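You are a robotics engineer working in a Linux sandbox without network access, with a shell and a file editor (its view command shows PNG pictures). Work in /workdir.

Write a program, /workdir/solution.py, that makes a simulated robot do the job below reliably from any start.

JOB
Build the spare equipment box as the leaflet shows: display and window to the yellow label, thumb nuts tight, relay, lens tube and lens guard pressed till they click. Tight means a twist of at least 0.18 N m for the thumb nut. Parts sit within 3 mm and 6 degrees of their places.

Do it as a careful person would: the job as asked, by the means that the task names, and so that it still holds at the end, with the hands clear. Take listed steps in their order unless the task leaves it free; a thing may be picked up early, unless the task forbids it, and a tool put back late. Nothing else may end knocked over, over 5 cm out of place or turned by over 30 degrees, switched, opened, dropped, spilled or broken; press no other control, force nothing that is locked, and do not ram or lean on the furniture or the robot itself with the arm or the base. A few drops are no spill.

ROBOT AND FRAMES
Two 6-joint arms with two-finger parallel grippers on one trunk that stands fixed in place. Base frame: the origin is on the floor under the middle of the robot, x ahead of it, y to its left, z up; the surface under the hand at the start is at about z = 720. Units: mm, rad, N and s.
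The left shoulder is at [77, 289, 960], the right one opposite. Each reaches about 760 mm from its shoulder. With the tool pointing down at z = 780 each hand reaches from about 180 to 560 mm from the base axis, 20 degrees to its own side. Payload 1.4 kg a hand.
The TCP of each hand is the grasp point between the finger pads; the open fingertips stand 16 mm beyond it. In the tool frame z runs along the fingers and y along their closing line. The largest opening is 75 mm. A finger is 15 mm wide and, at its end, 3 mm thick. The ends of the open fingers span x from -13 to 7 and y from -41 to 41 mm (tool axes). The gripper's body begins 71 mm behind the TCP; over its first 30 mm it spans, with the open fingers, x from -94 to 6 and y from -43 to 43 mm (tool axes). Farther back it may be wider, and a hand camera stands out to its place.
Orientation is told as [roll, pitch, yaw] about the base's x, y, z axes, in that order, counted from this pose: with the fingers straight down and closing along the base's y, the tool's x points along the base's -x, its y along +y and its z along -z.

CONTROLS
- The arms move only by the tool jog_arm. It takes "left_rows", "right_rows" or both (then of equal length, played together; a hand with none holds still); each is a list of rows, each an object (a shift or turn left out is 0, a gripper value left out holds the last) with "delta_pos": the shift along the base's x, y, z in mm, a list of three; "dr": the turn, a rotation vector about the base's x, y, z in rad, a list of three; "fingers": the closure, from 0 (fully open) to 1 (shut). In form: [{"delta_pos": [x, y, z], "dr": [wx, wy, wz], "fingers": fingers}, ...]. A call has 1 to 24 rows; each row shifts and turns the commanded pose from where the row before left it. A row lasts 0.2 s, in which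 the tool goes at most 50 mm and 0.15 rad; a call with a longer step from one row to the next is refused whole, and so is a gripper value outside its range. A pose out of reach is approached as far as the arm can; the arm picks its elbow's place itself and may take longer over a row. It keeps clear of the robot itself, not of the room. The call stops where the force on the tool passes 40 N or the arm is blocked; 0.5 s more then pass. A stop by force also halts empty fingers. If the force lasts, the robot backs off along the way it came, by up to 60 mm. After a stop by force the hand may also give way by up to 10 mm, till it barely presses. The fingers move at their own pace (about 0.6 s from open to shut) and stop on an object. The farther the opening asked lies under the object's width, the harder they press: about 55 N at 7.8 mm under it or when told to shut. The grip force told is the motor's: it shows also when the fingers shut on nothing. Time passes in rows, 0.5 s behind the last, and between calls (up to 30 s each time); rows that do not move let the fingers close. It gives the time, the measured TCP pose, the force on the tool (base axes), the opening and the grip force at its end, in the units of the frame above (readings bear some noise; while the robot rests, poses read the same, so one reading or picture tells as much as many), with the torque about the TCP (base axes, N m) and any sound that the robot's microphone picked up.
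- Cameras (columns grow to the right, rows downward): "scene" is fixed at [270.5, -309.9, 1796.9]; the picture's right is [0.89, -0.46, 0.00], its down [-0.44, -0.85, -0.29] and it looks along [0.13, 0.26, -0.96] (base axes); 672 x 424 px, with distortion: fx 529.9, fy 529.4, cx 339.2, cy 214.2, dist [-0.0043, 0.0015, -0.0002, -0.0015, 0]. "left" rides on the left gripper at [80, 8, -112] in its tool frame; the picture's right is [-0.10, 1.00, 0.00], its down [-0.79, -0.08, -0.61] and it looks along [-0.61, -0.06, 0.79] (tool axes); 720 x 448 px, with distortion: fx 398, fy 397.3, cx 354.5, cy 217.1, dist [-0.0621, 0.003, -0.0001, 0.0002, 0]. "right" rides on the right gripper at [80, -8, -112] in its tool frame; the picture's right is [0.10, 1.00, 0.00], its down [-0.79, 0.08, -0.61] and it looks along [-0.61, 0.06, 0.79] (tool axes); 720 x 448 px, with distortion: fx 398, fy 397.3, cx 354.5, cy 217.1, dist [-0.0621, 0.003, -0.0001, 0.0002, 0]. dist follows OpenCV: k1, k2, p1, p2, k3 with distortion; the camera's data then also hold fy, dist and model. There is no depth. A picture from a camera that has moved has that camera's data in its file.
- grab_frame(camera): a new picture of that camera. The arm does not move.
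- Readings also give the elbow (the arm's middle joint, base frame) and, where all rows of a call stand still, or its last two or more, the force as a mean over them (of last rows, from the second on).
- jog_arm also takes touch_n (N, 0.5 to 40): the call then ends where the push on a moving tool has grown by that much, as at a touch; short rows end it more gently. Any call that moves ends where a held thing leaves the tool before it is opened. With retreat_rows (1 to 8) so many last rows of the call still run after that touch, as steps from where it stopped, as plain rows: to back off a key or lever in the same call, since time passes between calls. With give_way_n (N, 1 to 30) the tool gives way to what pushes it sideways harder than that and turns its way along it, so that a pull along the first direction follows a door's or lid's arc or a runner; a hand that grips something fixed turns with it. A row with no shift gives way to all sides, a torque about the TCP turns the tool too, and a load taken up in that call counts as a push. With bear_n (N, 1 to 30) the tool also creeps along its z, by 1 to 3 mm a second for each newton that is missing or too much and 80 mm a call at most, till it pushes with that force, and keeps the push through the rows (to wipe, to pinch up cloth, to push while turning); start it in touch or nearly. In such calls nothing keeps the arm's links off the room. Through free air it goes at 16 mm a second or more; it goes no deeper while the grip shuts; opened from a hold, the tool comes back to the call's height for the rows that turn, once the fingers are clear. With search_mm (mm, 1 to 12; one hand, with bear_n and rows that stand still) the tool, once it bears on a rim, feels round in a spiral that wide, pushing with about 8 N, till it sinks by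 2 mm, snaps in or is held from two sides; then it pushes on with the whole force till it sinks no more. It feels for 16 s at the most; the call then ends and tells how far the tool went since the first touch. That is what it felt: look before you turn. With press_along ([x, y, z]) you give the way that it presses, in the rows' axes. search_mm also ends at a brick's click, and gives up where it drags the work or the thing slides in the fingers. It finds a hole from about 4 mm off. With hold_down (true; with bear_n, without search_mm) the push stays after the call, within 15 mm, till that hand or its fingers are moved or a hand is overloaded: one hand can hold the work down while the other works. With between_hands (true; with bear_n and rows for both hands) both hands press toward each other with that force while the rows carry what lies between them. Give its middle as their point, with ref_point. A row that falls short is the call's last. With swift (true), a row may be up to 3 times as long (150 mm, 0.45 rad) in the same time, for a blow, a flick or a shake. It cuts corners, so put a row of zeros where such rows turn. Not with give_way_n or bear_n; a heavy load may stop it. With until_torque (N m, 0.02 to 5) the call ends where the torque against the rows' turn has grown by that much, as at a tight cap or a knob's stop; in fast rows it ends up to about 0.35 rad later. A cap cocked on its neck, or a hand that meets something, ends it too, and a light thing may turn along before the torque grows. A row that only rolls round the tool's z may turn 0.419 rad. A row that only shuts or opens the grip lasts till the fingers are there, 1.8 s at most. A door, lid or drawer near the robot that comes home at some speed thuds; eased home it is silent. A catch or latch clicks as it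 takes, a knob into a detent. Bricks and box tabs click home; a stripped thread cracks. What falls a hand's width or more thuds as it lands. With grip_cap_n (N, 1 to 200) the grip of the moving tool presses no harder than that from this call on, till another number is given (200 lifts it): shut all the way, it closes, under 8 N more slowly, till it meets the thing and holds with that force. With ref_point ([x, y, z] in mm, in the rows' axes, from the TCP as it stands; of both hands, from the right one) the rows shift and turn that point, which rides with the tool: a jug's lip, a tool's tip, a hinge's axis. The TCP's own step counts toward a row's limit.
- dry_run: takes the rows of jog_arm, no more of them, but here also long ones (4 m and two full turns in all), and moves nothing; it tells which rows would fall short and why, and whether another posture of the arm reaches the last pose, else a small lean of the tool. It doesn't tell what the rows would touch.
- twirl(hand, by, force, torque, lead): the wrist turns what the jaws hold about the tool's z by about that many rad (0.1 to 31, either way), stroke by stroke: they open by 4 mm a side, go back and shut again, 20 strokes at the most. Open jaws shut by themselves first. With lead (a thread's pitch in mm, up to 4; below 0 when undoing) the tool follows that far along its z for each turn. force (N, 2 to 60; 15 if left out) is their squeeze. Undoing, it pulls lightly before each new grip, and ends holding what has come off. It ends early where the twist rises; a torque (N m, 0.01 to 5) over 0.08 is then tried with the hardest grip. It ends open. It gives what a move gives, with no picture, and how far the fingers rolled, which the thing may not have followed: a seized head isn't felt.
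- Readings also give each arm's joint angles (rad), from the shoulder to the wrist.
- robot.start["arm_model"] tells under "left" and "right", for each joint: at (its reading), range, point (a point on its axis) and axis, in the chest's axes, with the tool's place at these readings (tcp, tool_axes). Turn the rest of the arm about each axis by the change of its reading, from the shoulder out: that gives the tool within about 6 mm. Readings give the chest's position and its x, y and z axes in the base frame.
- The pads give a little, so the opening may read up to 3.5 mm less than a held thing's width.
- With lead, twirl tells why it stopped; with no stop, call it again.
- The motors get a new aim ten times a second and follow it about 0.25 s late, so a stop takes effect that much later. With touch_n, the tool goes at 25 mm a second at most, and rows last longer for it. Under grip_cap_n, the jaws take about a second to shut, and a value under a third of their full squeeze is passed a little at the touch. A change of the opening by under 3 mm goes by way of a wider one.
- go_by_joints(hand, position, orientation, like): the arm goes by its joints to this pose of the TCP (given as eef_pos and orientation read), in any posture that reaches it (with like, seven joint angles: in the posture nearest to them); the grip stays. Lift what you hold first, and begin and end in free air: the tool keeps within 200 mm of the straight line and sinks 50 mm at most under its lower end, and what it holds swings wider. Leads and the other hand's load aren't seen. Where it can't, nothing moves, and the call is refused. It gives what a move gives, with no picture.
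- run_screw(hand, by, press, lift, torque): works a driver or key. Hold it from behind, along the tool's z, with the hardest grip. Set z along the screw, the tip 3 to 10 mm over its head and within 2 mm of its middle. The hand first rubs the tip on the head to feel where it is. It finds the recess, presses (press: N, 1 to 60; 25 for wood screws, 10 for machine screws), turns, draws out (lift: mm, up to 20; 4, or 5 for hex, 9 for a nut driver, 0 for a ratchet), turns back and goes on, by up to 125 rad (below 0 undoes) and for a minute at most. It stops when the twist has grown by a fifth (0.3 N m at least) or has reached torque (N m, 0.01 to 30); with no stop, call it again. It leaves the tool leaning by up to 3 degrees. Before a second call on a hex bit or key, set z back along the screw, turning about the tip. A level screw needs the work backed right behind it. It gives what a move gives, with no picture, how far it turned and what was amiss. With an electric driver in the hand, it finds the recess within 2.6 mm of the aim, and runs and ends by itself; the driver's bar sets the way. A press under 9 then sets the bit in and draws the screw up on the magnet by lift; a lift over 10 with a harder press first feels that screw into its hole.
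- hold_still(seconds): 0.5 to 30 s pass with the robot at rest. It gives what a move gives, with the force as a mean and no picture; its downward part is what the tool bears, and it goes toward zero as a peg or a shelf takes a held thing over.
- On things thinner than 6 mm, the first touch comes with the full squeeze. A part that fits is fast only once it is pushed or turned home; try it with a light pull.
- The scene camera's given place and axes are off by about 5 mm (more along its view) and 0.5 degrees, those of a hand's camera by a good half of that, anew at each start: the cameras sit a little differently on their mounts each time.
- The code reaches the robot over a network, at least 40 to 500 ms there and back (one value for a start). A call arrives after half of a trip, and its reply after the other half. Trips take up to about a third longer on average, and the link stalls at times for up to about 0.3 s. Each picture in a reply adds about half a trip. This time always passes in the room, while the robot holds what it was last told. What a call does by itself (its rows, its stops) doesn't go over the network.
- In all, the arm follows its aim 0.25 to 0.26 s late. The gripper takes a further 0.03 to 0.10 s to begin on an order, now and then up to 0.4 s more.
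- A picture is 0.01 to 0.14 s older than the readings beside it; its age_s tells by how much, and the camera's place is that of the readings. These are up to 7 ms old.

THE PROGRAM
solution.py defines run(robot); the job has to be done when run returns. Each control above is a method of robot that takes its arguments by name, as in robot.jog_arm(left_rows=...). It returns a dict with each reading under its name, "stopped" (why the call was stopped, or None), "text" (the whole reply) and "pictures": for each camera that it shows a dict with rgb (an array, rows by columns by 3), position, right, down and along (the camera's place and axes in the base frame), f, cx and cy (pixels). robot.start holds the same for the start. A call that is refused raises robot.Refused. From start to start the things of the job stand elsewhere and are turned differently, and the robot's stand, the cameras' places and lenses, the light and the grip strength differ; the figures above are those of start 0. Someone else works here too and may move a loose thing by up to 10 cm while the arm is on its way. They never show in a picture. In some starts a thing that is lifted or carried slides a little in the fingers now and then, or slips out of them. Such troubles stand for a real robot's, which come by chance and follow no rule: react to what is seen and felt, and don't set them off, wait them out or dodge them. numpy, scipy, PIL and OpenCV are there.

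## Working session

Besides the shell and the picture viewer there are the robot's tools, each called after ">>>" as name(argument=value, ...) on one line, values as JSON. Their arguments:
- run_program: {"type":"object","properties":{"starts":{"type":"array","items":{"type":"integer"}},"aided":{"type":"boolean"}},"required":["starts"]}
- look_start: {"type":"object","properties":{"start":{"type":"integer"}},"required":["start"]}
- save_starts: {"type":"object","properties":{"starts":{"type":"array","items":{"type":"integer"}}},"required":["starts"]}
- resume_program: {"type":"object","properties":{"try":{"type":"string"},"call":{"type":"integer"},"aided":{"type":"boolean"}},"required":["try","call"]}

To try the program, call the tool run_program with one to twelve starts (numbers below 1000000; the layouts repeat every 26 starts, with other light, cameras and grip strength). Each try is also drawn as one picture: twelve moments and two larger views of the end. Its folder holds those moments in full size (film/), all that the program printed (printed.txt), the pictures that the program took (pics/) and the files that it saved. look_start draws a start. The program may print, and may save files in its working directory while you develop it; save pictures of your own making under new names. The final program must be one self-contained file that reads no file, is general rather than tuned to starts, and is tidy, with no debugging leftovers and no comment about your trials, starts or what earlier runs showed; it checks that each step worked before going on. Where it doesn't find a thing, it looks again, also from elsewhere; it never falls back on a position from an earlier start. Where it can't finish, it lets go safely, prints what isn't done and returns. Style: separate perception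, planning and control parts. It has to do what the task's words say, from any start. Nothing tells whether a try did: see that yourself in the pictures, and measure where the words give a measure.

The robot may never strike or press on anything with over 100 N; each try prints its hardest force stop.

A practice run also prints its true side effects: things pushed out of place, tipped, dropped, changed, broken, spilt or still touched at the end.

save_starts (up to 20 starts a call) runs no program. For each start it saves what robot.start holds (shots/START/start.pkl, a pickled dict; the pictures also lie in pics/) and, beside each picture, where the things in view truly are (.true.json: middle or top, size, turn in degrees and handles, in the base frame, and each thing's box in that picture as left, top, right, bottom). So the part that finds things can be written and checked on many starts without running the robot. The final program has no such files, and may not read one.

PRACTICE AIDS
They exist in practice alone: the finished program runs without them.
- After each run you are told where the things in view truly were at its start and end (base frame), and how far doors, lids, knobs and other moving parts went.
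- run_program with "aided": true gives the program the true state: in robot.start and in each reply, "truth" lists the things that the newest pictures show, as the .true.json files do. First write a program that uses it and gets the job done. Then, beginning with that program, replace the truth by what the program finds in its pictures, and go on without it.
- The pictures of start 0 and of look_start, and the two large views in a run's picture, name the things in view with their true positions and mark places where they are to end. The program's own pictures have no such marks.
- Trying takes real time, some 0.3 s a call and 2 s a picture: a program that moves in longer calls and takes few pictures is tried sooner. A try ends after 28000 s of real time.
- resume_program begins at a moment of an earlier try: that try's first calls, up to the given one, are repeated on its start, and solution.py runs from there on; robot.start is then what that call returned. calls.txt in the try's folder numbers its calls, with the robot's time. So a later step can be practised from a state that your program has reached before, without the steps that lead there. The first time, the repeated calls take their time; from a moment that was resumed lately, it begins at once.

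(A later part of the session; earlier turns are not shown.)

```bash
cd /workdir; cat src/a_geometry.py src/b_shapes.py src/c_parts.py
```

```text
"""Builds the spare equipment box of the leaflet with two arms and their hand cameras.

The file has four parts: geometry (frames, arm and part models), perception (pictures to poses),
planning (grasps, free places, paths) and control (arm moves and the steps of the job).
Units are mm, rad, N and s.
"""
import functools
import itertools
from dataclasses import dataclass, field

import cv2
import numpy as np
from scipy.optimize import least_squares
from scipy.spatial.transform import Rotation

cv2.setNumThreads(1)

# ======================================================================================
# Geometry: frames
# ======================================================================================

TABLE_Z = 720.0
UP = np.array([0.0, 0.0, 1.0])
TOOL_DOWN = np.diag([-1.0, 1.0, -1.0])


def rot_x(a):
    c, s = np.cos(a), np.sin(a)
    return np.array([[1, 0, 0], [0, c, -s], [0, s, c]])


def rot_y(a):
    c, s = np.cos(a), np.sin(a)
    return np.array([[c, 0, s], [0, 1, 0], [-s, 0, c]])


def rot_z(a):
    c, s = np.cos(a), np.sin(a)
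    return np.array([[c, -s, 0], [s, c, 0], [0, 0, 1]])


def rot_of(vector):
    return cv2.Rodrigues(np.asarray(vector, float))[0]


def vector_of(rotation):
    return Rotation.from_matrix(rotation).as_rotvec()


def wrap(angle, period=2 * np.pi):
    return (angle + period / 2) % period - period / 2


def norm(v):
    return float(np.linalg.norm(v))


def unit(v):
    return v / (np.linalg.norm(v, axis=-1, keepdims=True) + 1e-12)


class Pose:
    """A rigid transform. Calling it maps points; @ chains it with another."""

    def __init__(self, p=(0, 0, 0), R=None):
        self.p = np.array(p, float)
        self.R = np.eye(3) if R is None else np.array(R, float)

    def __call__(self, points):
        return np.asarray(points, float) @ self.R.T + self.p

    def __matmul__(self, other):
        return Pose(self(other.p), self.R @ other.R)

    def inv(self):
        return Pose(-self.p @ self.R, self.R.T)

    def shifted(self, by):
        return Pose(self.p + by, self.R)

    def raised(self, by):
        return Pose(self.p + by * UP, self.R)

    def moved(self, twist, centre):
        """Shifted by twist[:3] and turned by twist[3:] about centre, both in the outer frame."""
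        turn = rot_of(twist[3:])
        return Pose(centre + turn @ (self.p - centre) + twist[:3], turn @ self.R)

    @property
    def yaw(self):
        return float(np.arctan2(self.R[1, 0] - self.R[0, 1], self.R[0, 0] + self.R[1, 1]))

    @property
    def lean(self):
        return float(np.arccos(np.clip(self.R[2, 2], -1, 1)))


def upright(x, y, z=TABLE_Z, yaw=0.0):
    return Pose((x, y, z), rot_z(yaw))


def tool_axes(heading, tilt=0.0):
    """Tool axes with the fingers leaning by tilt towards heading and closing level."""
    return rot_z(heading) @ rot_y(-tilt) @ TOOL_DOWN


# ======================================================================================
# Geometry: the arms
# ======================================================================================

SIDES = ("left", "right")
SIGN = {"left": -1.0, "right": 1.0}
ARM_BASE = {"left": np.array([60.0, 300.0, 960.0]), "right": np.array([60.0, -300.0, 960.0])}
SHOULDER, UPPER_ARM, WRIST = 20.0, 264.0, 74.0
FOREARM = np.array([-60.0, 0.0, 245.0])
STRAIGHT_ELBOW = np.arctan2(-FOREARM[0], FOREARM[2])
WRIST_TO_TCP = np.array([44.0, 0.0, 166.3])


def arm_points(side, q):
    """The first axis, shoulder, elbow, pitch joint and wrist for six joint angles."""
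    links = np.array([(0, 0, 0), (SHOULDER, 0, 0), UPPER_ARM * rot_y(q[1])[:, 2], rot_y(q[1] + q[2]) @ FOREARM,
                      WRIST * rot_y(q[1] + q[2] + q[3])[:, 2]])
    return ARM_BASE[side] + np.cumsum(links, 0) @ rot_z(q[0]).T


def forward(side, q):
    """The tool's pose for six joint angles (turn, shoulder, elbow, pitch, swing, roll)."""
    R = rot_z(q[0]) @ rot_y(q[1] + q[2] + q[3]) @ rot_x(q[4]) @ rot_z(q[5])
    return Pose(arm_points(side, q)[-1] + R @ WRIST_TO_TCP, R)


def within_limits(q):
    return q[1] < 2.0 and STRAIGHT_ELBOW + 0.14 < q[2] < 2.85 and bool((np.abs(q[3:]) < (1.51, 1.4, 2.0)).all())


def inverse(side, tool):
    """The joint angles for a tool pose, or None if there are none. Their limits are not checked."""
    wrist = tool.p - tool.R @ WRIST_TO_TCP - ARM_BASE[side]
    turn = np.arctan2(wrist[1], wrist[0])
    M = rot_z(-turn) @ tool.R
    swing = -np.arcsin(np.clip(M[1, 2], -1, 1))
    pitch = np.arctan2(M[0, 2], M[2, 2]) % (2 * np.pi)
    roll = np.arctan2(M[1, 0], M[1, 1])
    out = np.hypot(wrist[0], wrist[1]) - SHOULDER - WRIST * np.sin(pitch)
    up = wrist[2] - WRIST * np.cos(pitch)
    span, forearm = np.hypot(out, up), norm(FOREARM)
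    if not 50 < span < UPPER_ARM + forearm:
        return None
    bend = np.arccos((span ** 2 - UPPER_ARM ** 2 - forearm ** 2) / (2 * UPPER_ARM * forearm))
    shoulder = np.arctan2(out, up) - np.arctan2(forearm * np.sin(bend), UPPER_ARM + forearm * np.cos(bend))
    elbow = bend + STRAIGHT_ELBOW
    return np.array([turn, shoulder, elbow, pitch - shoulder - elbow, swing, roll])


def joint_twists(side, q, centre):
    """The tool's twist about centre for each joint's turn: an array 6 x 6, one column a joint."""
    turn, pitch = rot_z(q[0]), rot_z(q[0]) @ rot_y(q[1] + q[2] + q[3])
    points = arm_points(side, q)
    axes = np.array([UP, turn[:, 1], turn[:, 1], turn[:, 1], pitch[:, 0], pitch @ rot_x(q[4])[:, 2]])
    return np.vstack([np.cross(axes, centre - points[[0, 1, 2, 3, 4, 4]]).T, axes.T])


def polar_of(side, point):
    """The direction and the level distance of a point from the arm's first axis."""
    x, y = point[:2] - ARM_BASE[side][:2]
    return float(np.arctan2(y, x)), float(np.hypot(x, y))


def polar_tool(side, bearing, radius, z, tilt=0.0, roll=0.0):
    """A tool pose told from the arm's first axis. Bearing and roll count towards the other arm."""
    bearing, roll = SIGN[side] * bearing, SIGN[side] * roll
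    place = ARM_BASE[side][:2] + radius * np.array([np.cos(bearing), np.sin(bearing)])
    return Pose((*place, z), tool_axes(bearing + roll, tilt))


def joints_of(side, reply):
    j, s = reply[side + "_joint angles"], SIGN[side]
    return np.array([s * j[0], j[1], j[3], j[4], s * (j[5] - np.pi / 2), s * j[6]])


def tool_of(side, reply):
    R = Rotation.from_euler("xyz", reply[side + "_orientation"]).as_matrix() @ TOOL_DOWN
    return Pose(reply[side + "_eef_pos"], R)


# ======================================================================================
# Geometry: shapes and their edges
# ======================================================================================

@dataclass
class Cylinder:
    r: float
    z0: float
    z1: float
    x: float = 0.0
    y: float = 0.0
    rims: str = "top bottom sides"

    def edges(self, eye, step):
        centre = np.array([self.x, self.y, 0.0])
        away = eye[:2] - centre[:2]
        facing = np.arctan2(away[1], away[0])
        half = np.arccos(min(self.r / max(norm(away), 1e-6), 1.0))
        for name, z, seen in (("top", self.z1, eye[2] > self.z1), ("bottom", self.z0, eye[2] < self.z0)):
            if name in self.rims:
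                yield arc(centre + z * UP, self.r, facing, np.pi if seen else half, step)
        if "sides" in self.rims:
            for a in (facing - half, facing + half):
                foot = centre + self.r * np.array([np.cos(a), np.sin(a), 0])
                yield line(foot + self.z0 * UP, foot + self.z1 * UP, step)

    def span(self, start, way):
        """Where the rays start + t * way enter and leave."""
        d = start[:2] - (self.x, self.y)
        a = (way[:, :2] ** 2).sum(1) + 1e-12
        mid = -(way[:, :2] @ d) / a
        square = mid ** 2 - (d @ d - self.r ** 2) / a
        half = np.sqrt(np.maximum(square, 0))
        z = (np.array([self.z0, self.z1]) - start[2]) / (way[:, 2:] + 1e-12)
        return np.maximum(mid - half, z.min(1)), np.minimum(mid + half, z.max(1))

    def distance(self, points):
        out = np.hypot(points[..., 0] - self.x, points[..., 1] - self.y) - self.r
        return signed_length(out, np.maximum(self.z0 - points[..., 2], points[..., 2] - self.z1))

    def corners(self):
        a = np.arange(16) * np.pi / 8
        return np.array([(self.x + self.r * np.cos(b), self.y + self.r * np.sin(b), z) for b in a for z in (self.z0, self.z1)])


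@dataclass
class Box:
    low: tuple
    high: tuple
    rims: str = "top bottom sides"

    def edges(self, eye, step):
        ends = np.array([self.low, self.high], float)
        seen = np.array([eye < ends[0], eye > ends[1]])
        for axis, (i, j) in itertools.product(range(3), itertools.product((0, 1), repeat=2)):
            u, v = [k for k in range(3) if k != axis]
            name = "sides" if axis == 2 else "top" if j else "bottom"
            if name in self.rims and (seen[i, u] or seen[j, v]):
                a, b = ends.copy()
                a[u] = b[u] = ends[i, u]
                a[v] = b[v] = ends[j, v]
                yield line(a, b, step)

    def span(self, start, way):
        t = (np.array([self.low, self.high])[:, None] - start) / (way + 1e-12)
        return t.min(0).max(1), t.max(0).min(1)

    def distance(self, points):
        out = np.maximum(np.array(self.low) - points, points - np.array(self.high))
        return signed_length(out[..., 0], out[..., 1], out[..., 2])

    def corners(self):
        return np.array(list(itertools.product(*zip(self.low, self.high))), float)

    def skin(self, step):
        """Points all over the faces."""
        lines = [np.linspace(a, b, int(np.ceil((b - a) / step)) + 1) for a, b in zip(self.low, self.high)]
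        points = np.stack(np.meshgrid(*lines), -1).reshape(-1, 3)
        return points[self.distance(points) > -1e-6]


@dataclass
class Ring:
    """A circle drawn on a level face."""
    r: float
    z: float
    x: float = 0.0
    y: float = 0.0

    def edges(self, eye, step):
        if eye[2] > self.z:
            yield arc(np.array([self.x, self.y, self.z]), self.r, 0.0, np.pi, step)


@dataclass
class Outline:
    """A chain of straight edges drawn on a face."""
    corners: list

    def edges(self, eye, step):
        for a, b in zip(self.corners, self.corners[1:]):
            yield line(np.array(a, float), np.array(b, float), step)


def signed_length(*outside):
    return np.sqrt(sum(np.maximum(o, 0) ** 2 for o in outside)) + np.minimum(np.maximum.reduce(outside), 0)


def line(a, b, step):
    n = int(np.clip(norm(b - a) / step, 1, 24))
    return a + np.outer((np.arange(n) + 0.5) / n, b - a), np.tile(unit(b - a), (n, 1))


def arc(centre, r, middle, half, step):
    n = int(np.clip(2 * half * r / step, 4 * half, 32) + 1)
    a = middle + half * ((np.arange(n) + 0.5) * 2 / n - 1)
    c, s, o = np.cos(a), np.sin(a), np.zeros(n)
    return centre + r * np.stack([c, s, o], 1), np.stack([-s, c, o], 1)


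def centred_box(length, width, z0, z1, x=0.0, y=0.0, rims="top bottom sides"):
    return Box((x - length / 2, y - width / 2, z0), (x + length / 2, y + width / 2, z1), rims)


def rectangle(length, width, z, x=0.0, y=0.0):
    return Outline([(x + i * length / 2, y + j * width / 2, z)
                    for i, j in ((-1, -1), (1, -1), (1, 1), (-1, 1), (-1, -1))])


class Shape:
    """Solids, which hide and block things, and marks, which only show as edges."""

    def __init__(self, solids, marks=()):
        self.solids, self.marks = list(solids), list(marks)
        self.hulls = [solid.corners() for solid in self.solids]
        self.corners = np.vstack(self.hulls)
        self.skin = np.vstack([self.corners] + [s.skin(14) for s in self.solids if isinstance(s, Box)])
        self.low, self.high = self.corners.min(0), self.corners.max(0)
        self.radius = float(np.hypot(*self.corners[:, :2].T).max())
        self.middle = (self.low + self.high) / 2
        self.reach = norm(self.high - self.low) / 2
        self.height = float(self.high[2])

    def edges(self, eye, step):
        """Points and directions of the edges that face the eye, and the number of each one's edge."""
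        found = [e for part in self.solids + self.marks for e in part.edges(eye, step)]
        return (np.vstack([e[0] for e in found]), np.vstack([e[1] for e in found]),
                np.repeat(np.arange(len(found)), [len(e[0]) for e in found]))

    def hides(self, eye, points, depth=0.7):
        way = points - eye
        length = np.linalg.norm(way, axis=1)
        hidden = np.zeros(len(points), bool)
        for solid in self.solids:
            enter, leave = solid.span(eye, way)
            hidden |= (np.minimum(leave, 1) - np.maximum(enter, 0)) * length > depth
        return hidden

    def distance(self, points):
        return np.minimum.reduce([s.distance(points) for s in self.solids])


# ======================================================================================
# Geometry: the gripper and the parts
# ======================================================================================

CAMERA_AT = {"left": (80.0, 8.0, -112.0), "right": (80.0, -8.0, -112.0)}
FULL_OPENING = 75.0
FINGER_TIP = 16.0
# Sections of a finger along the tool's z: z, its far side in x, its thickness.
FINGER = np.array([[16, -6, 2.2], [8, -13, 3.2], [0, -20, 4.3], [-12, -32, 6.7], [-30, -50, 14.7],
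                   [-50, -85, 24], [-66, -94, 24]], float)
FINGER_FRONT = 7.0


def finger_pieces(opening):
    """The corners of the convex pieces that make up both fingers, in the tool's frame."""
    for side, (a, b) in itertools.product((-1, 1), zip(FINGER, FINGER[1:])):
        yield np.array([(x, side * (opening / 2 + y), z) for z, far, thick in (a, b)
                        for x in (FINGER_FRONT, far) for y in (0, thick)])


STUDS = [(58.0 * i, 40.0 * j) for j in (1, -1) for i in (-1, 1)]
GAUGE_SEAT, RELAY_SEAT, CELL_SEAT, DRIER_SEAT = (0.0, -26.0), (-31.0, 29.3), (3.0, 29.3), (33.0, 29.3)
HOOD_HANDLE_Y = 21.4

SHAPES = {
    "damper": Shape([Cylinder(9.9, 0, 14.7)], [Ring(3.4, 14.7)]),
    "sleeve": Shape([Cylinder(6.9, 0, 45.6)], [Ring(3.4, 45.6)]),
    "nut": Shape([Cylinder(12.4, 4.5, 13.9), Cylinder(6, 0, 4.5, rims="")], [Ring(3.2, 13.9)]),
    "cell": Shape([Cylinder(6.8, 0, 31.1), Cylinder(2.3, 31.1, 32.7, rims="top")]),
    "drier": Shape([Cylinder(8.8, 0, 32.8)]),
    "relay": Shape([centred_box(23.1, 17.3, 0, 30.1)]),
    "tube": Shape([Cylinder(7.8, 0, 23.8)], [Ring(5.0, 23.8)]),
    "guard": Shape([Cylinder(12.9, 0, 13.2)], [Ring(4.8, 13.2)]),
    "gauge": Shape([centred_box(69.3, 38.7, 0, 35.4), Cylinder(4.7, 35.4, 41.5)]),
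    "plate": Shape([centred_box(139.8, 103.8, 0, 4.4, rims="top bottom"),
                    centred_box(77, 46.7, 4.4, 13.4, *GAUGE_SEAT), centred_box(30.7, 24.6, 4.4, 13.1, *RELAY_SEAT),
                    Cylinder(9.8, 4.4, 14.6, *CELL_SEAT), Cylinder(11.7, 4.4, 14.6, *DRIER_SEAT)],
                   [Ring(3.5, 4.4, x, y) for x, y in STUDS]
                   + [Ring(7.2, 14.6, *CELL_SEAT), Ring(9.2, 14.6, *DRIER_SEAT)]),
    "bracket": Shape([centred_box(199.6, 104.7, 1.5, 19.3, rims="top")]
                     + [Cylinder(2.6, 19.3, 101.6, x, y) for x, y in STUDS]),
    "hood": Shape([centred_box(147.2, 112.3, 0, 49.6, rims="top"), centred_box(43.6, 14.6, 49.6, 66.9, 0, HOOD_HANDLE_Y)],
                  [Ring(3.9, 49.6, x, y) for x, y in STUDS] + [Ring(9.2, 49.6, *GAUGE_SEAT)]),
}
```

```bash
cd /workdir; cat src/d_view.py src/e_fit.py src/f_belief.py
```

```text
# ======================================================================================
# Perception: pictures
# ======================================================================================

class Picture:
    """One picture with its lens. `read` is the camera's pose as the robot tells it."""

    def __init__(self, data, camera, opening=None, joints=None):
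        self.camera, self.opening, self.joints = camera, opening, joints
        self.rgb = np.ascontiguousarray(data["rgb"], np.uint8)
        self.focal = np.array([data["f"], data.get("fy", data["f"])], float)
        self.centre = np.array([data["cx"], data["cy"]], float)
        self.dist = np.array(data.get("dist", np.zeros(5)), float)
        axes = np.array([data["right"], data["down"], data["along"]], float).T
        self.read = Pose(data["position"], Rotation.from_matrix(axes).as_matrix())
        self.pose, self.tool, self.maps = self.read, None, None
        self.free = np.ones(self.rgb.shape[:2], np.uint8)

    def pixels(self, local):
        """Points of the camera's frame to pixels."""
        depth = np.maximum(local[..., 2], 1.0)
        x, y = local[..., 0] / depth, local[..., 1] / depth
        r2 = np.minimum(x * x + y * y, 2.5)
        k1, k2, p1, p2, k3 = self.dist
        radial = 1 + r2 * (k1 + r2 * (k2 + r2 * k3))
        bent = np.stack([x * radial + 2 * p1 * x * y + p2 * (r2 + 2 * x * x),
                         y * radial + p1 * (r2 + 2 * y * y) + 2 * p2 * x * y], -1)
        return bent * self.focal + self.centre

    def rays(self, pixels):
        """Pixels to directions in the camera's frame."""
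        flat = (np.asarray(pixels, float) - self.centre) / self.focal
        ray = np.concatenate([flat, np.ones_like(flat[..., :1])], -1) * 100
        for _ in range(6):
            ray[..., :2] += (pixels - self.pixels(ray)) / self.focal * 100
        return unit(ray)

    def project(self, points):
        return self.pixels(self.pose.inv()(points))

    def on_level(self, pixels, z):
        """Where the rays of these pixels meet the level z."""
        way = self.rays(pixels) @ self.pose.R.T
        return self.pose.p + way * ((z - self.pose.p[2]) / np.minimum(way[..., 2:], -1e-3))

    def shows(self, pixels):
        """Whether pixels lie in the picture and clear of the gripper."""
        return sample(self.free, pixels, cv2.INTER_NEAREST, cv2.BORDER_CONSTANT) > 0

    def colours(self, pixels):
        return sample(self.rgb, pixels).astype(np.float32)


def sample(image, pixels, way=cv2.INTER_LINEAR, border=cv2.BORDER_REPLICATE):
    shape = pixels.shape[:-1]
    count = int(np.prod(shape))
    grid = np.zeros(((count // 1024 + 1) * 1024, 2), np.float32)
    grid[:count] = np.clip(pixels.reshape(-1, 2), -1e4, 1e4)
    out = cv2.remap(image, grid.reshape(-1, 1024, 2), None, way, borderMode=border)
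    return out.reshape((-1,) + image.shape[2:])[:count].reshape(shape + image.shape[2:])


# ======================================================================================
# Perception: fitting shapes to edges
# ======================================================================================

DIRECTIONS = 8
EDGE_STAGES = {"rough": (5, (2.5, 2, 1.5, 1.2, 1, 0.8)), "fine": (2.5, (1, 0.8, 0.7, 0.7))}


def mask_gripper(picture, mount, margin=3):
    """Marks what the hand's own fingers and body cover. mount: the camera in the tool's frame."""
    free = np.ones_like(picture.free)
    body = np.array([(x, y, z) for x in (8, -94) for y in (-45, 45) for z in (-74, -85)], float)
    rack = np.array([(x, y, z) for x in (8, -94) for y in (-38, 38) for z in (-64, -75)], float)
    for piece in [*finger_pieces(picture.opening), body, rack]:
        corners = picture.pixels(mount.inv()(piece))
        cv2.fillConvexPoly(free, cv2.convexHull(np.round(corners).astype(np.int32)), 0)
    free[[0, -1]] = free[:, [0, -1]] = 0
    picture.free = cv2.erode(free, np.ones((2 * margin + 1,) * 2, np.uint8))


def edge_layers(rgb, free):
    """For each of some directions, how clearly an edge with that normal shows at each pixel (0 to 255)."""
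    image = cv2.GaussianBlur(rgb.astype(np.float32), (0, 0), 0.8)
    gx, gy = cv2.Sobel(image, -1, 1, 0, scale=1 / 8), cv2.Sobel(image, -1, 0, 1, scale=1 / 8)
    third = np.full((1, 3), 1 / 3)
    xx, xy, yy = (cv2.transform(a * b, third) for a, b in ((gx, gx), (gx, gy), (gy, gy)))
    floor = (1.0 + 0.012 * cv2.transform(image, third) + 0.5 * cv2.blur(np.sqrt(xx + yy), (15, 15))) ** 2
    for a in np.arange(DIRECTIONS, dtype=np.float32) * np.float32(np.pi / DIRECTIONS):
        across = xx * np.cos(a) ** 2 + xy * np.sin(2 * a) + yy * np.sin(a) ** 2
        clear = np.maximum(5 * across - 4 * (xx + yy), 0)
        yield (255 * clear / (clear + floor)).astype(np.uint8) * free


def layer_of(normals):
    return np.round(np.arctan2(normals[..., 1], normals[..., 0]) / np.pi * DIRECTIONS).astype(int) % DIRECTIONS


def edge_maps(picture):
    """The picture's edge layers, once nearly sharp and once spread by some pixels."""
    if picture.maps is None:
        layers = list(edge_layers(picture.rgb, picture.free))
        picture.maps = [np.array([cv2.blur(cv2.dilate(m, np.ones((n, n), np.uint8)), (wide, wide)) for m in layers])
                        for n, wide in ((1, 3), (5, 5))]
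    return picture.maps


@dataclass
class Edges:
    """Edge points of placed shapes as one picture should show them."""
    points: np.ndarray
    pixels: np.ndarray
    normals: np.ndarray
    group: np.ndarray

    def __len__(self):
        return len(self.points)


def visible(picture, points, blockers):
    """Which points the picture shows, given the shapes that stand in the way."""
    eye, local = picture.pose.p, picture.pose.inv()(points)
    keep, rays = picture.shows(picture.pixels(local)) & (local[:, 2] > 30), unit(points - eye)
    for shape, pose in blockers:
        middle = pose(shape.middle) - eye
        near = keep & (middle @ middle - (rays @ middle) ** 2 < shape.reach ** 2)
        if near.any():
            back = pose.inv()
            keep[near] = ~shape.hides(back(eye), back(points[near]))
    return keep


def expected_edges(picture, placed, blockers=(), spacing=4.0):
    """placed and blockers are lists of (shape, pose); both hide edges, only the first gives some."""
    eye, points, ways, groups = picture.pose.p, [], [], []
    for number, (shape, pose) in enumerate(placed):
        local_eye = pose.inv()(eye)
        p, way, group = shape.edges(local_eye, spacing * norm(local_eye - shape.middle) / picture.focal[0])
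        points.append(pose(p))
        ways.append(way @ pose.R.T)
        groups.append(group + 1000 * number)
    points, ways, groups = np.vstack(points), np.vstack(ways), np.concatenate(groups)
    keep = visible(picture, points, [*placed, *blockers])
    points, pixels = points[keep], picture.project(points[keep])
    along = unit(picture.project(points + 0.3 * ways[keep]) - pixels)
    return Edges(points, pixels, along[:, ::-1] * (1, -1), groups[keep])


def pixel_rates(picture, points, centre):
    """How the pixels of points move with a twist of them about centre: an array n x 2 x 6."""
    base = picture.project(points)
    shift = np.stack([(picture.project(points + 0.05 * e) - base) / 0.05 for e in np.eye(3)], -1)
    return np.concatenate([shift, np.cross((points - centre)[:, None], shift)], -1)


def edge_support(picture, pixels, normals, slack):
    """The clearness (0 to 1) of edges at pixels (... x n x 2); with slack, within some pixels of them."""
    maps = edge_maps(picture)[int(slack)]
    u = np.clip(pixels[..., 0] + 0.5, 0, maps.shape[2] - 1).astype(np.int32)
    v = np.clip(pixels[..., 1] + 0.5, 0, maps.shape[1] - 1).astype(np.int32)
    return maps.ravel()[(layer_of(normals) * maps.shape[1] + v) * maps.shape[2] + u] / np.float32(255)


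def edge_candidates(picture, edges, reach, most=4):
    """Looks along each normal. Gives the offsets of the clearest steps in colour and their weights."""
    offsets = np.arange(-reach - 1.5, reach + 1.6, 0.5)
    normal = edges.normals[:, None, None]
    grid = (edges.pixels[:, None, None] + offsets[:, None, None] * normal
            + np.array([-1.2, 0, 1.2])[:, None] * normal[..., ::-1] * (1, -1))
    profile = picture.colours(grid).mean(2)
    step = np.sqrt(((profile[:, 3:] - profile[:, :-3]) ** 2).mean(2))
    step = (step[:, 1:] + step[:, :-1]) / 2
    floor = 2.5 + 0.03 * profile[:, 2:-2].mean(2)
    a, b, c = step[:, :-2], step[:, 1:-1], step[:, 2:]
    strongest = cv2.dilate(step, np.ones((1, 11), np.uint8))[:, 1:-1]
    weight = (b >= a) * (b > c) * b ** 2 / (b ** 2 + floor[:, 1:-1] ** 2) * np.minimum(1.6 * b / (strongest + 1e-6), 1) ** 2
    weight = weight * picture.shows(grid[:, 3:-3, 1])
    place = offsets[3:-3] + 0.25 * (a - c) / np.minimum(a - 2 * b + c, -1e-6)
    best = np.argsort(-weight, 1)[:, :most]
    weight = np.take_along_axis(weight, best, 1)
    return np.take_along_axis(place, best, 1) * (weight > 0), weight


def settle(rates, offsets, weights, start, widths, pull):
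    """Robust least squares for rates @ x = one of each row's offsets, with a unit prior about -pull."""
    x = start
    for width in widths:
        miss = offsets - (rates @ x)[:, None]
        share = weights * np.exp(-0.5 * (miss / width) ** 2)
        pick = share.argmax(1)[:, None]
        w = np.take_along_axis(share, pick, 1)[:, 0]
        target = np.take_along_axis(offsets, pick, 1)[:, 0]
        information = (rates.T * w) @ rates / max(width, 1.0) ** 2 + np.eye(len(x))
        x = np.linalg.solve(information, (rates.T * w) @ target / max(width, 1.0) ** 2 - pull)
    return x, agreement(rates @ x, offsets, weights, widths[-1]), information


def agreement(moved, offsets, weights, width):
    return (weights * np.exp(-0.5 * ((offsets - moved[:, None]) / width) ** 2)).max(1)


@dataclass
class Fit:
    """A shape's pose as seen, the share of its edges that show there, and their number."""
    pose: Pose
    score: float = 0.0
    count: int = 0

    @property
    def weight(self):
        return self.score * self.count / (self.count + 25)


def fit_shape(pictures, shape, pose, freedom, blockers=(), centre=None, search=True):
    """Moves a shape onto its edges in pictures whose cameras are known.

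    freedom (6 x k) holds the twists about centre that are one standard deviation each."""
    centre = pose(shape.middle) if centre is None else centre
    total, fit = np.zeros(freedom.shape[1]), Fit(pose)
    for stage in ("search", "rough", "fine", "fine")[0 if search else 1:]:
        views = [(p, expected_edges(p, [(shape, fit.pose)], blockers)) for p in pictures]
        views = [(p, e, pixel_rates(p, e.points, centre + freedom[:3] @ total) @ freedom) for p, e in views if len(e) > 5]
        if not views:
            return Fit(pose)
        if stage == "search":
            total = search_edges(*max(views, key=lambda view: len(view[1])))
        else:
            reach, widths = EDGE_STAGES[stage]
            across = np.vstack([(e.normals[:, :, None] * rates).sum(1) for _, e, rates in views])
            offsets, weights = map(np.vstack, zip(*[edge_candidates(p, e, reach) for p, e, _ in views]))
            step, share, _ = settle(across, offsets, weights, 0 * total, widths, total)
            total, fit.score, fit.count = total + step, float(share.mean()), len(share)
        fit.pose = pose.moved(freedom @ total, centre)
    return fit


def search_edges(picture, edges, rates):
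    """The best of many trial moves, drawn ever closer round the best ones so far."""
    draw = np.random.default_rng(0)
    some = draw.permutation(len(edges))[:160]
    pixels, normals, rates = edges.pixels[some], edges.normals[some], rates[some]
    _, wide, ways = np.linalg.svd(rates.reshape(2 * len(some), -1) / np.sqrt(len(some)), full_matrices=False)
    k = int(min((wide > 0.8).sum(), 6))
    if norm(wide[:k]) < 1.5:
        return np.zeros(rates.shape[2])
    wide, rates = wide[:k], (rates @ ways[:k].T).reshape(-1, k).T.astype(np.float32)
    trials = np.vstack([np.zeros(k), 1.3 * draw.normal(size=(int(np.clip(25 * norm(wide) ** 1.5, 150, 4000)), k))])
    for slack, radius in ((True, 3.0), (True, 1.5), (False, 0.8), (False, 0)):
        moved = pixels.astype(np.float32) + (trials.astype(np.float32) @ rates).reshape(len(trials), -1, 2)
        value = edge_support(picture, moved, normals, slack).mean(1) - 0.004 * (trials ** 2).sum(1)
        best = trials[np.argsort(-value)[:8]]
        trials = np.vstack([best, best.repeat(30, 0) + draw.normal(size=(240, k)) * np.minimum(radius / wide, 0.6)])
    return best[0] @ ways[:k]


def freedom_of(shift, turn):
    """Independent shifts (mm) and turns (degrees) about the base's axes, as standard deviations."""
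    sizes = np.concatenate([np.broadcast_to(shift, 3), np.radians(np.broadcast_to(turn, 3))])
    return np.diag(sizes)[:, sizes > 0]


# ======================================================================================
# Perception: what is believed about the hands and the parts
# ======================================================================================

COUNTS = {"bracket": 1, "damper": 4, "plate": 1, "gauge": 1, "relay": 1, "cell": 1, "drier": 1, "tube": 1,
          "sleeve": 4, "hood": 1, "nut": 4, "guard": 1}
# How the joints give under the arm's weight: the turn at a middle posture, and its change with the posture.
SAG, SAG_POSTURE = np.radians([0, 0.58, -0.27, 1.15, 0, 0]), np.array([0, 0.8, 1.1, 1.0, 0, 0])
SAG_RATE = np.array([0, 0.0042, -0.0033, -0.0088, -0.0125, 0])
# The readings are zeroed near this tool pose; that shifts and tips each arm's frame.
ZEROED_AT, FRAME_TWIST = (0.0, 390.0, 780.0), np.array([4.5, 0, 0.6, 0, -0.0143, 0])
OFFSET_SPREAD = np.radians([0.5, 0.45, 0.35, 2.2, 1.7, 2.2])
MOUNT_SPREAD = np.array([2.5, 2.0, 2.5, 0.004, 0.004, 0.007])
DRIFT_SPREAD = np.radians([0.13, 0.07, 0.1, 0.15, 0.12, 0.1])
FRAME_SPREAD = np.array([1.3, 1.3, 1.2, 0.003, 0.006, 0.001])


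@dataclass(eq=False)
class Thing:
    """One part. `where` is "lost", "table", "held" or "built"; `slot` points into the belief."""
    kind: str
    slot: slice
    z: float = TABLE_Z
    where: str = "lost"

    @property
    def shape(self):
        return SHAPES[self.kind]


class Belief:
    """A Kalman filter over each hand's errors and each part's place and turn.

    A hand has lasting joint offsets, a twist of its camera on the mount, a drift of the joints that
    changes with the posture, and a twist of the whole arm's frame."""

    def __init__(self, told_mounts):
        self.told_mounts = told_mounts
        self.hands = {side: slice(24 * n, 24 * n + 24) for n, side in enumerate(SIDES)}
        kinds = [kind for kind, count in COUNTS.items() for _ in range(count)]
        self.things = [Thing(kind, slice(48 + 3 * n, 51 + 3 * n)) for n, kind in enumerate(kinds)]
        spread = np.concatenate([OFFSET_SPREAD, MOUNT_SPREAD, DRIFT_SPREAD, FRAME_SPREAD] * 2 + [np.ones(3 * len(kinds))])
        self.mean, root = 0 * spread, np.diag(spread)
        self.last_joints = {side: np.zeros(6) for side in SIDES}
        self.zeroed = {side: polar_tool(side, *ZEROED_AT) for side in SIDES}
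        for side, tool in self.zeroed.items():
            hand = self.hands[side]
            root[hand, hand][18:21, :6] = -joint_twists(side, inverse(side, tool), tool.p)[:3] * OFFSET_SPREAD
        self.cov = root @ root.T

    def errors(self, side):
        """The hand's joint offsets, mount twist, drift and frame twist."""
        return self.mean[self.hands[side]].reshape(4, 6)

    def offsets(self, side, joints):
        return SAG + SAG_RATE * (joints - SAG_POSTURE) + self.errors(side)[0] + self.errors(side)[2]

    def frame(self, side):
        return Pose().moved(FRAME_TWIST + self.errors(side)[3], self.zeroed[side].p)

    def mount(self, side):
        return self.told_mounts[side].moved(self.errors(side)[1], self.told_mounts[side].p)

    def true_tool(self, side, read, joints):
        return self.frame(side) @ forward(side, joints + self.offsets(side, joints)) @ forward(side, joints).inv() @ read

    def joints_at(self, side, tool):
        """The true joint angles and their readings when the hand truly has this pose, or None."""
        q = inverse(side, self.frame(side).inv() @ tool)
        return None if q is None else (q, q - self.offsets(side, q - self.offsets(side, q)))

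    def aim(self, picture):
        """Sets the picture's camera where it is believed to have been."""
        side = picture.camera
        picture.tool = self.true_tool(side, picture.read @ self.told_mounts[side].inv(), picture.joints)
        picture.pose = picture.tool @ self.mount(side)

    def of_kind(self, kind):
        return [thing for thing in self.things if thing.kind == kind]

    def standing(self):
        return [thing for thing in self.things if thing.where in ("table", "built")]

    def pose(self, thing):
        x, y, yaw = self.mean[thing.slot]
        return upright(x, y, thing.z, yaw)

    def placed(self, things):
        return [(thing.shape, self.pose(thing)) for thing in things]

    def put(self, thing, pose, where="table", shift=2.0, turn=1.5):
        """Starts a part afresh at a pose that is known to `shift` mm and `turn` degrees."""
        thing.z, thing.where = pose.p[2], where
        self.mean[thing.slot] = *pose.p[:2], pose.yaw
        self.cov[thing.slot] = self.cov[:, thing.slot] = 0
        self.cov[thing.slot, thing.slot] = np.diag([shift, shift, np.radians(turn)]) ** 2

    def loosen(self, things, shift, turn):
        """Allows that these parts have moved as one."""
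        centre, rates = self.pose(things[0]).p, np.zeros((len(self.mean), 3))
        for thing in things:
            x, y, _ = self.pose(thing).p - centre
            rates[thing.slot] = np.array([[1, 0, -y], [0, 1, x], [0, 0, 1]]) * (shift, shift, np.radians(turn))
        self.cov += rates @ rates.T

    def note_joints(self, side, joints):
        """The drift fades as the posture changes; the first joint's play changes at the least move."""
        change = np.abs(joints - self.last_joints[side])
        self.last_joints[side] = joints
        keep = np.full(6, np.exp(-change.sum() / 1.5 - 0.02))
        keep[0] = min(keep[0], max(1 - change[0] / 0.02, 0.6 * keep[0]))
        drift = np.arange(len(self.mean))[self.hands[side]][12:18]
        self.mean[drift] *= keep
        self.cov[drift] *= keep[:, None]
        self.cov[:, drift] *= keep
        self.cov[drift, drift] += (1 - keep ** 2) * DRIFT_SPREAD ** 2

    def shake(self, side, times):
        """Allows that the hand lies farther from where it is believed than it mostly does."""
        drift = np.arange(len(self.mean))[self.hands[side]][12:18]
        self.cov[drift, drift] += (times * DRIFT_SPREAD) ** 2

    def camera_rates(self, picture):
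        """How the camera's twist about its lens depends on the state: an array 6 x n."""
        side = picture.camera
        joints = joint_twists(side, picture.joints + self.offsets(side, picture.joints), picture.pose.p)
        frame, rates = np.eye(6), np.zeros((6, len(self.mean)))
        frame[:3, 3:] = np.cross(np.eye(3), picture.pose.p - self.zeroed[side].p).T
        rates[:, self.hands[side]] = np.hstack([joints, np.kron(np.eye(2), picture.tool.R), joints, frame])
        return rates

    def edge_rates(self, picture, edges, things):
        """How the pixels of edges depend on the state: an array n x 2 x state."""
        rates = -pixel_rates(picture, edges.points, picture.pose.p) @ self.camera_rates(picture)
        for number, thing in enumerate(things):
            own = edges.group // 1000 == number
            rates[own, :, thing.slot] = pixel_rates(picture, edges.points[own], self.pose(thing).p)[..., [0, 1, 5]]
        return rates

    def observe(self, picture, blockers=(), ignored=()):
        """Fits all standing parts to the picture's edges. Gives each seen part's (score, edge count)."""
        self.aim(picture)
        things = [t for t in self.standing() if t not in ignored and in_view(picture, t.shape, self.pose(t))]
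        blockers = [*blockers, *self.placed([t for t in self.standing() if t not in things])]
        start, root = self.mean.copy(), np.linalg.cholesky(self.cov + 1e-12 * np.eye(len(self.cov)))
        size, scores, trusted = len(start), {}, np.ones(len(things))
        total = np.zeros(size + 3 * len(things))
        for stage in ("search", "rough", "fine", "fine") if things else ():
            edges = expected_edges(picture, self.placed(things), blockers)
            if len(edges) < 8:
                self.mean = start
                break
            rates, owner = self.edge_rates(picture, edges, things) @ root, edges.group // 1000
            if stage == "search":
                total[:size] = search_edges(picture, edges, rates)
            else:
                across = np.hstack([(edges.normals[:, :, None] * rates).sum(1), model_slack(edges, len(things))])
                reach, widths = EDGE_STAGES[stage]
                offsets, weights = edge_candidates(picture, edges, reach)
                total[size:] = 0
                step, share, information = settle(across, offsets, weights * trusted[owner, None], 0 * total, widths, total)
                total += step
                share = agreement(across @ step, offsets, weights, widths[-1])
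                scores = {t: (float(share[owner == n].mean()), int((owner == n).sum()))
                          for n, t in enumerate(things) if (owner == n).any()}
                trusted = np.array([np.clip((scores.get(t, (0,))[0] - 0.2) / 0.2, 0.001, 1) for t in things])
            self.mean = start + root @ total[:size]
            self.aim(picture)
        else:
            if things:
                self.cov = root @ np.linalg.inv(information)[:size, :size] @ root.T
        self.aim(picture)
        return scores


def model_slack(edges, count, pixels=0.3):
    """Lets each part's edges shift and swell a little in each picture, since no model is exact."""
    slack = np.zeros((len(edges), count, 3))
    for number in range(count):
        own = edges.group // 1000 == number
        if own.any():
            outward = unit(edges.pixels[own] - edges.pixels[own].mean(0))
            slack[own, number] = pixels * np.column_stack([edges.normals[own], (edges.normals[own] * outward).sum(1)])
    return slack.reshape(len(edges), -1)


def in_view(picture, shape, pose):
    middle = picture.pose.inv()(pose(shape.middle))
    if middle[2] < 30:
        return False
    margin = shape.reach / middle[2] * picture.focal[0]
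    pixel = picture.pixels(middle)
    return bool((pixel > -margin).all() and (pixel < np.array(picture.free.shape[::-1]) + margin).all())
```

```bash
cd /workdir; cat src/g_detect.py src/k_room.py
```

```text
# ======================================================================================
# Perception: finding parts by colour and outline
# ======================================================================================

# Colours are told against the table's: log(red / green), log(blue / green), log(brightness).
ANY = 9.0
TONES = {
    "black": ((-0.1, 0.35), (-0.1, 0.3), (-ANY, -0.95)),
    "charcoal": ((0.03, 0.35), (0.0, 0.25), (-ANY, -0.25)),
    "grey": ((0.0, 0.25), (0.02, 0.22), (-0.35, ANY)),
    "white": ((-0.02, 0.3), (-0.05, 0.22), (0.1, ANY)),
    "yellow": ((0.05, 0.55), (-ANY, -0.28), (-ANY, ANY)),
    "orange": ((0.5, 1.15), (-ANY, -0.18), (-ANY, ANY)),
    "red": ((0.55, ANY), (-0.3, 0.3), (-ANY, ANY)),
    "green": ((-ANY, -0.22), (-ANY, -0.22), (-ANY, ANY)),
    "slate": ((-0.32, -0.02), (0.14, 0.45), (-1.1, ANY)),
    "blue": ((-ANY, -0.3), (0.42, ANY), (-ANY, ANY)),
}
# Where each kind shows which colour: (colours, radius, height, on a side or on top, middle).
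PAINTS = {
    "damper": [("black", 9.9, 8, "side"), ("black charcoal grey", 6.7, 14.7, "top")],
    "sleeve": [("white", 5.2, 45.6, "top")],
    "nut": [("yellow", 8.5, 13.9, "top"), ("yellow", 12.4, 9, "side")],
    "guard": [("yellow", 8.5, 13.2, "top"), ("yellow", 12.9, 7, "side")],
    "cell": [("green", 6.8, 12, "side"), ("green", 6.8, 24, "side")],
    "drier": [("slate", 8.8, 17, "side"), ("white", 4, 32.8, "top")],
    "tube": [("red", 7.8, 13, "side"), ("red", 6.4, 23.8, "top")],
    "relay": [("orange", 6, 30.1, "top")],
    "gauge": [("grey white", 14, 35.4, "top"), ("red", 1.2, 41.5, "top")],
    "plate": [("blue", 12, 4.4, "top", GAUGE_SEAT)],
    "hood": [("grey white", 10, 49.6, "top", (40, 0)), ("grey white", 10, 49.6, "top", (-40, 0)),
             ("black charcoal", 3, 66.9, "top", (0, HOOD_HANDLE_Y))],
    "bracket": [("grey white", 28, 19.3, "top")],
}
# For the small kinds: the colours of the blob that gives one away, its radius and its height.
BLOBS = {"damper": ("black charcoal", 9, 9), "nut": ("yellow", 12, 10), "guard": ("yellow", 12, 9),
         "cell": ("green", 6.5, 17), "drier": ("slate", 5.5, 22), "tube": ("red", 7.5, 14),
         "relay": ("orange", 10, 17), "sleeve": (None, 7, 45.6)}
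# For the large kinds: the height of the face whose outline gives one away.
FACES = {"bracket": 19.3, "hood": 49.6, "plate": 4.4, "gauge": 35.4}


class Grid:
    """Square cells over a part of the table. Maps on it have a row for each y and a column for each x."""

    def __init__(self, low, high, cell=2.0):
        self.low, self.cell = np.array(low, float), cell
        self.size = tuple(int(n) for n in np.ceil((np.array(high) - self.low) / cell / 8) * 8)

    def place(self, column, row):
        return self.low + self.cell * np.stack([column, row], -1)

    def cells(self, points):
        return (points[..., :2] - self.low) / self.cell

    def points(self):
        return self.place(*np.meshgrid(*map(np.arange, self.size)))

    def pixels(self, picture, z):
        """Each cell's pixel at the level z, and whether the picture shows it."""
        coarse = self.place(*np.meshgrid(*[np.arange(-4.5, n + 8, 8) for n in self.size]))
        local = picture.pose.inv()(np.dstack([coarse, np.full(coarse.shape[:2], z)]))
        pixels = np.where(local[..., 2:] > 40, picture.pixels(local), -1e4).astype(np.float32)
        pixels = cv2.resize(pixels, None, fx=8, fy=8)[8:-8, 8:-8]
        return pixels, cv2.remap(picture.free, pixels, None, cv2.INTER_NEAREST)


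WORK_AREA = Grid((180, -720), (860, 520))


def table_colour(pictures):
    """The table's colour as one camera sees it."""
    points = Grid((260, -540), (700, 320), 16).points().reshape(-1, 2)
    points = np.column_stack([points, np.full(len(points), TABLE_Z)])
    return np.median(np.vstack([p.colours(p.project(points[visible(p, points, ())])) for p in pictures]), 0)


def tones_of(picture, rgb):
    r, g, b = np.moveaxis(np.log((rgb + np.float32(6)) / (picture.table + 6).astype(np.float32)), -1, 0)
    return r - g, b - g, (r + g + b) / 3


def likeness(tones, names):
    """How well tones match one of the named colours, from 0 to 1."""
    def one(name):
        inside = [np.minimum(tone - low, high - tone) / soft
                  for tone, (low, high), soft in zip(tones, TONES[name], (0.06, 0.06, 0.2))]
        return np.clip(np.minimum.reduce(inside) + 0.5, 0, 1)
    return np.maximum.reduce([one(name) for name in names.split()])


def paint_points(pose, eye, radius, z, face, middle=(0, 0)):
    away = pose.inv()(eye)
    a = np.arctan2(away[1], away[0]) + np.linspace(-1, 1, 9) * (0.7 if face == "side" else 2.8)
    return pose(np.column_stack([middle[0] + radius * np.cos(a), middle[1] + radius * np.sin(a), 0 * a + z]))


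def seen_tones(picture, points, blockers=()):
    return tones_of(picture, picture.colours(picture.project(points[visible(picture, points, blockers)])))


def colour_match(pictures, kind, pose, blockers=()):
    """How well the pictures show the kind's colours at this pose, from 0 to 1."""
    matches = []
    for names, *place in PAINTS[kind]:
        values = np.concatenate([likeness(seen_tones(p, paint_points(pose, p.pose.p, *place), blockers), names)
                                 for p in pictures])
        matches.append((values.sum() + 0.5) / (len(values) + 1))
    return float(np.mean(matches) + min(matches)) / 2


def ring_mean(image, cell, inner, outer):
    n = int(outer / cell + 1)
    radius = np.hypot(*np.mgrid[-n:n + 1, -n:n + 1]) * cell
    kernel = np.clip(np.minimum(outer - radius, radius - inner) / cell + 0.5, 0, 1)
    return cv2.filter2D(image, -1, (kernel / kernel.sum()).astype(np.float32))


def peaks(image, width, least, most):
    """Columns and rows of the highest local maxima."""
    rows, columns = np.nonzero((image >= cv2.dilate(image, np.ones((width, width), np.uint8))) & (image > least))
    order = np.argsort(-image[rows, columns])[:most]
    return columns[order], rows[order]


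def blob_guesses(picture, kind, grid):
    """Poses at which a small part's colour shows as a blob of about its size."""
    names, radius, z = BLOBS[kind]
    pixels, shown = grid.pixels(picture, TABLE_Z + z)
    tones = tones_of(picture, cv2.remap(picture.rgb, pixels, None, cv2.INTER_LINEAR))
    if names:
        cue = cv2.GaussianBlur(likeness(tones, names) * shown, (0, 0), 0.3 * radius / grid.cell)
        value = ring_mean(cue, grid.cell, -9, radius) - 1.2 * ring_mean(cue, grid.cell, 1.7 * radius, 2.2 * radius)
    else:
        hole, rim, outside = (ring_mean(tones[2], grid.cell, *r) for r in ((-9, 2), (4, 6.5), (8.5, 11)))
        value = 2 * (rim - np.maximum(hole, outside)) * (rim > -0.1)
    value *= shown * (np.linalg.norm(grid.points() - picture.pose.p[:2], axis=-1) < 1.8 * (picture.pose.p[2] - TABLE_Z))
    return [upright(*place) for place in grid.place(*peaks(value, 9, 0.25, COUNTS[kind] + 5))]


def face_guesses(pictures, kind, grid, most=6):
    """Poses at which the outline of a large part's face shows in the pictures taken together."""
    z, sums, weights = FACES[kind], 0.0, 0.4
    for picture in pictures:
        pixels, shown = grid.pixels(picture, TABLE_Z + z)
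        shown = cv2.erode(shown, np.ones((3, 3), np.uint8))
        layers = edge_layers(cv2.remap(picture.rgb, pixels, None, cv2.INTER_LINEAR, borderMode=cv2.BORDER_REPLICATE), shown)
        sums = sums + np.array([cv2.dilate(layer, np.ones((3, 3), np.uint8)) for layer in layers], np.float32)
        weights = weights + shown.astype(np.float32)
    layers = np.pad(sums / weights / 255, ((0, 0), (64, 64), (64, 64)))
    points, ways, _ = SHAPES[kind].edges(1e4 * UP, 9.0)
    face = np.abs(points[:, 2] - z) < 0.1
    yaws = np.linspace(-np.pi, np.pi, 2 * int(SHAPES[kind].reach * 0.6), endpoint=False)
    best, best_yaw = np.zeros(grid.size[::-1], np.float32), np.zeros(grid.size[::-1])
    for yaw in yaws:
        shifts = np.round(points[face] @ rot_z(yaw).T / grid.cell).astype(int) + 64
        value = np.zeros_like(best)
        for (column, row, _), layer in zip(shifts, layer_of(ways[face] @ rot_z(yaw + np.pi / 2).T)):
            value += layers[layer, row:row + grid.size[1], column:column + grid.size[0]]
        best_yaw[value > best] = yaw
        best = np.maximum(best, value)
    columns, rows = peaks(cv2.blur(best, (3, 3)), 11, 0.15 * face.sum(), most)
    return [upright(*place, yaw=yaw) for place, yaw in zip(grid.place(columns, rows), best_yaw[rows, columns])]


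def yaws_to_try(kind):
    return np.arange(4) * np.pi / 4 if kind == "relay" else (0, np.pi) if kind in ("plate", "hood") else (0,)


def check_guess(pictures, kind, guess, blockers=(), shift=3.0):
    """Fits a part near a guess. The fit's score also counts its colours."""
    shape = SHAPES[kind]
    pictures = [p for p in pictures if in_view(p, shape, guess)]
    freedom = freedom_of((shift, shift, 0), (0, 0, 15 if kind == "relay" else 3 if kind in FACES else 0))
    fits = [fit_shape(pictures, shape, guess @ Pose(R=rot_z(yaw)), freedom, blockers) for yaw in yaws_to_try(kind)]
    fit = max(fits, key=lambda f: f.score)
    if fit.count:
        fit.score *= colour_match(pictures, kind, fit.pose, blockers)
    return fit


def find(pictures, kind, grid=WORK_AREA, blockers=()):
    """All places that look like a part of this kind, the likeliest first."""
    if kind in FACES:
        guesses = face_guesses(pictures, kind, grid)
    else:
        guesses = [guess for picture in pictures for guess in blob_guesses(picture, kind, grid)]
        guesses = [g for n, g in enumerate(guesses) if all(norm(g.p - other.p) > 5 for other in guesses[:n])]
    fits = sorted((check_guess(pictures, kind, guess, blockers) for guess in guesses), key=lambda fit: -fit.weight)
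    return [f for n, f in enumerate(fits) if f.count and all(norm(f.pose.p - other.pose.p) > 10 for other in fits[:n])]


# ======================================================================================
# Planning: free space
# ======================================================================================

FLOOR = Grid((20, -800), (900, 760), 1.0)
FIXED = "fixed"
ROBOT_BODY = [Box((-100, -425, 0), (170, 425, 155)), Cylinder(70, 0, 300, 60, 300), Cylinder(70, 0, 300, 60, -300)]
# Clearances: level, upright.
FINGER_MARGIN, BODY_MARGIN, TRAVEL_MARGIN = (2, 1.4), (7, 5), (16, 14)


def disc(radius):
    return cv2.getStructuringElement(cv2.MORPH_ELLIPSE, (2 * int(radius) + 1,) * 2)


def floor_cells(points):
    """Rows and columns on the floor's grid."""
    cells = np.clip(np.round(FLOOR.cells(points)).astype(int), 0, np.array(FLOOR.size) - 1)
    return cells[..., 1], cells[..., 0]


def paint_hull(image, corners, value, grow=0):
    outline = cv2.convexHull(np.round(FLOOR.cells(corners) * 16).astype(np.int32))
    cv2.fillConvexPoly(image, outline, value, shift=4)
    if grow:
        cv2.polylines(image, [outline], True, value, 2 * grow, shift=4)


class Clutter:
    """What is not part of the job: how high it stands over the table, and where the table is bare."""

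    def __init__(self, heights, bare):
        self.bare = bare
        for solid in ROBOT_BODY:
            paint_hull(heights, solid.corners(), solid.corners()[:, 2].max())
        self.heights = {level: cv2.dilate(heights, disc(level)) for level, _ in (FINGER_MARGIN, BODY_MARGIN, TRAVEL_MARGIN)}

    def rim(self):
        """Points along the outline of all that stands on the table."""
        outlines = cv2.findContours((self.heights[FINGER_MARGIN[0]] > 0).astype(np.uint8), cv2.RETR_LIST, cv2.CHAIN_APPROX_NONE)[0]
        places = FLOOR.place(*np.vstack([np.zeros((1, 2))] + [outline[::8, 0] for outline in outlines]).T)
        return np.column_stack([places, np.full(len(places), TABLE_Z)])


class Room:
    """Height maps of the table with parts on it. What clears them also clears them from straight above."""

    def __init__(self, clutter, poses):
        self.clutter = clutter
        hulls = [(pose(hull), thing) for thing, pose in poses.items() for hull in thing.shape.hulls]
        hulls.sort(key=lambda entry: entry[0][:, 2].max())
        self.owners = [FIXED] + [thing for _, thing in hulls]
        self.tops = np.array([TABLE_Z] + [corners[:, 2].max() for corners, _ in hulls])
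        self.maps = {level: np.zeros(FLOOR.size[::-1], np.uint8) for level in clutter.heights}
        for (level, image), (number, (corners, _)) in itertools.product(self.maps.items(), enumerate(hulls, 1)):
            paint_hull(image, corners, number, level)

    def blockers(self, points, margin):
        """The parts that come within the margin of these points; FIXED stands for all else."""
        level, gap = margin
        cells, low = floor_cells(points), points[:, 2] - gap
        numbers = self.maps[level][cells]
        found = {self.owners[n] for n in np.unique(numbers[low < self.tops[numbers]])}
        return found | ({FIXED} if (low < TABLE_Z + self.clutter.heights[level][cells]).any() else set())

    def hand_blockers(self, side, tool, opening):
        return self.blockers(tool(finger_points(opening)), FINGER_MARGIN) | self.blockers(tool(body_points(side)), BODY_MARGIN)

    def clearance(self, reserved=()):
        """For each cell, the distance to the nearest part, clutter, table edge or reserved hull."""
        free = (self.clutter.bare & (self.maps[FINGER_MARGIN[0]] == 0)).astype(np.uint8)
        for corners in reserved:
            paint_hull(free, corners, 0)
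        return cv2.distanceTransform(free, cv2.DIST_L2, 5)


@functools.cache
def one_finger():
    points = []
    for z in np.concatenate([np.arange(FINGER_TIP, -20, -3), np.arange(-20, -66, -5)]):
        far, thick = (np.interp(-z, -FINGER[:, 0], FINGER[:, n]) for n in (1, 2))
        step = 3.5 if z > -20 else 6
        points += [(x, y, z) for x in np.linspace(far, FINGER_FRONT, int((FINGER_FRONT - far) / step) + 2)
                   for y in np.linspace(0, thick, int(thick / step) + 2)]
    return np.array(points)


def finger_points(opening):
    finger = one_finger() + (0, opening / 2, 0)
    return np.vstack([finger, finger * (1, -1, 1)])


@functools.cache
def body_points(side):
    """Points on the gripper's body, the wrist, the camera's stalk and the camera."""
    x, y, z = CAMERA_AT[side]
    cube = Pose((x, y, z), rot_y(-0.657))(Box((-10, -10, -20), (10, 10, 0)).skin(10))
    boxes = Box((-94, -45, -101), (6, 45, -68)), Box((-84, -40, -205), (-4, 40, -101)), Box((0, y - 8, -140), (x, y + 8, -120))
    return np.vstack([cube, *(box.skin(12) for box in boxes)])


def hand_touches(side, tool, opening, shape, pose):
    """Whether the open hand comes too near to this one shape."""
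    local = pose.inv() @ tool
    return (shape.distance(local(finger_points(opening))).min() < 1.2
            or shape.distance(local(body_points(side))).min() < 6)


# ======================================================================================
# Planning: paths
# ======================================================================================

def joints_for(belief, side, tool):
    """The joint readings at which the hand truly has this pose, or None if it can't."""
    found = belief.joints_at(side, tool)
    return found[1] if found and all(map(within_limits, found)) else None


def between(a, b, share):
    return Pose(a.p + share * (b.p - a.p), rot_of(share * vector_of(b.R @ a.R.T)) @ a.R)


def lifted(belief, side, tool, level):
    """The pose raised to at least this level and drawn in until the arm reaches it."""
    bearing, _ = polar_of(side, tool.p)
    for back in range(0, 200, 10):
        raised = tool.raised(max(level - tool.p[2], 0)).shifted(rot_z(bearing) @ (-back, 0, 0))
        if joints_for(belief, side, raised) is not None:
            return raised
    return None


def plan_route(belief, room, side, start, goal, opening, load=()):
    """The lowest clear way across: the poses over start and goal between which the joints turn evenly.

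    load holds the corners of what is carried, in the tool's frame."""
    cloud = np.vstack([finger_points(opening)[::3], body_points(side)[::2], np.reshape(load, (-1, 3))])
    for level in np.arange(max(start.p[2], goal.p[2]) - 60, 1080, 15):
        ends = [lifted(belief, side, tool, level) for tool in (start, goal)]
        if None in ends:
            break
        a, b = (belief.joints_at(side, tool)[0] for tool in ends)
        across = (belief.frame(side) @ forward(side, q) for q in np.linspace(a, b, int(np.abs(b - a).max() / 0.03) + 2))
        slanted = [between(tool, end, share) for tool, end in zip((start, goal), ends)
                   for share in (0.25, 0.5, 0.75) if norm(tool.p[:2] - end.p[:2]) > 1]
        if not (any(room.blockers(tool(cloud), TRAVEL_MARGIN) for tool in across)
                or any(room.blockers(tool(cloud), FINGER_MARGIN) for tool in slanted)):
            return ends
    return None
```

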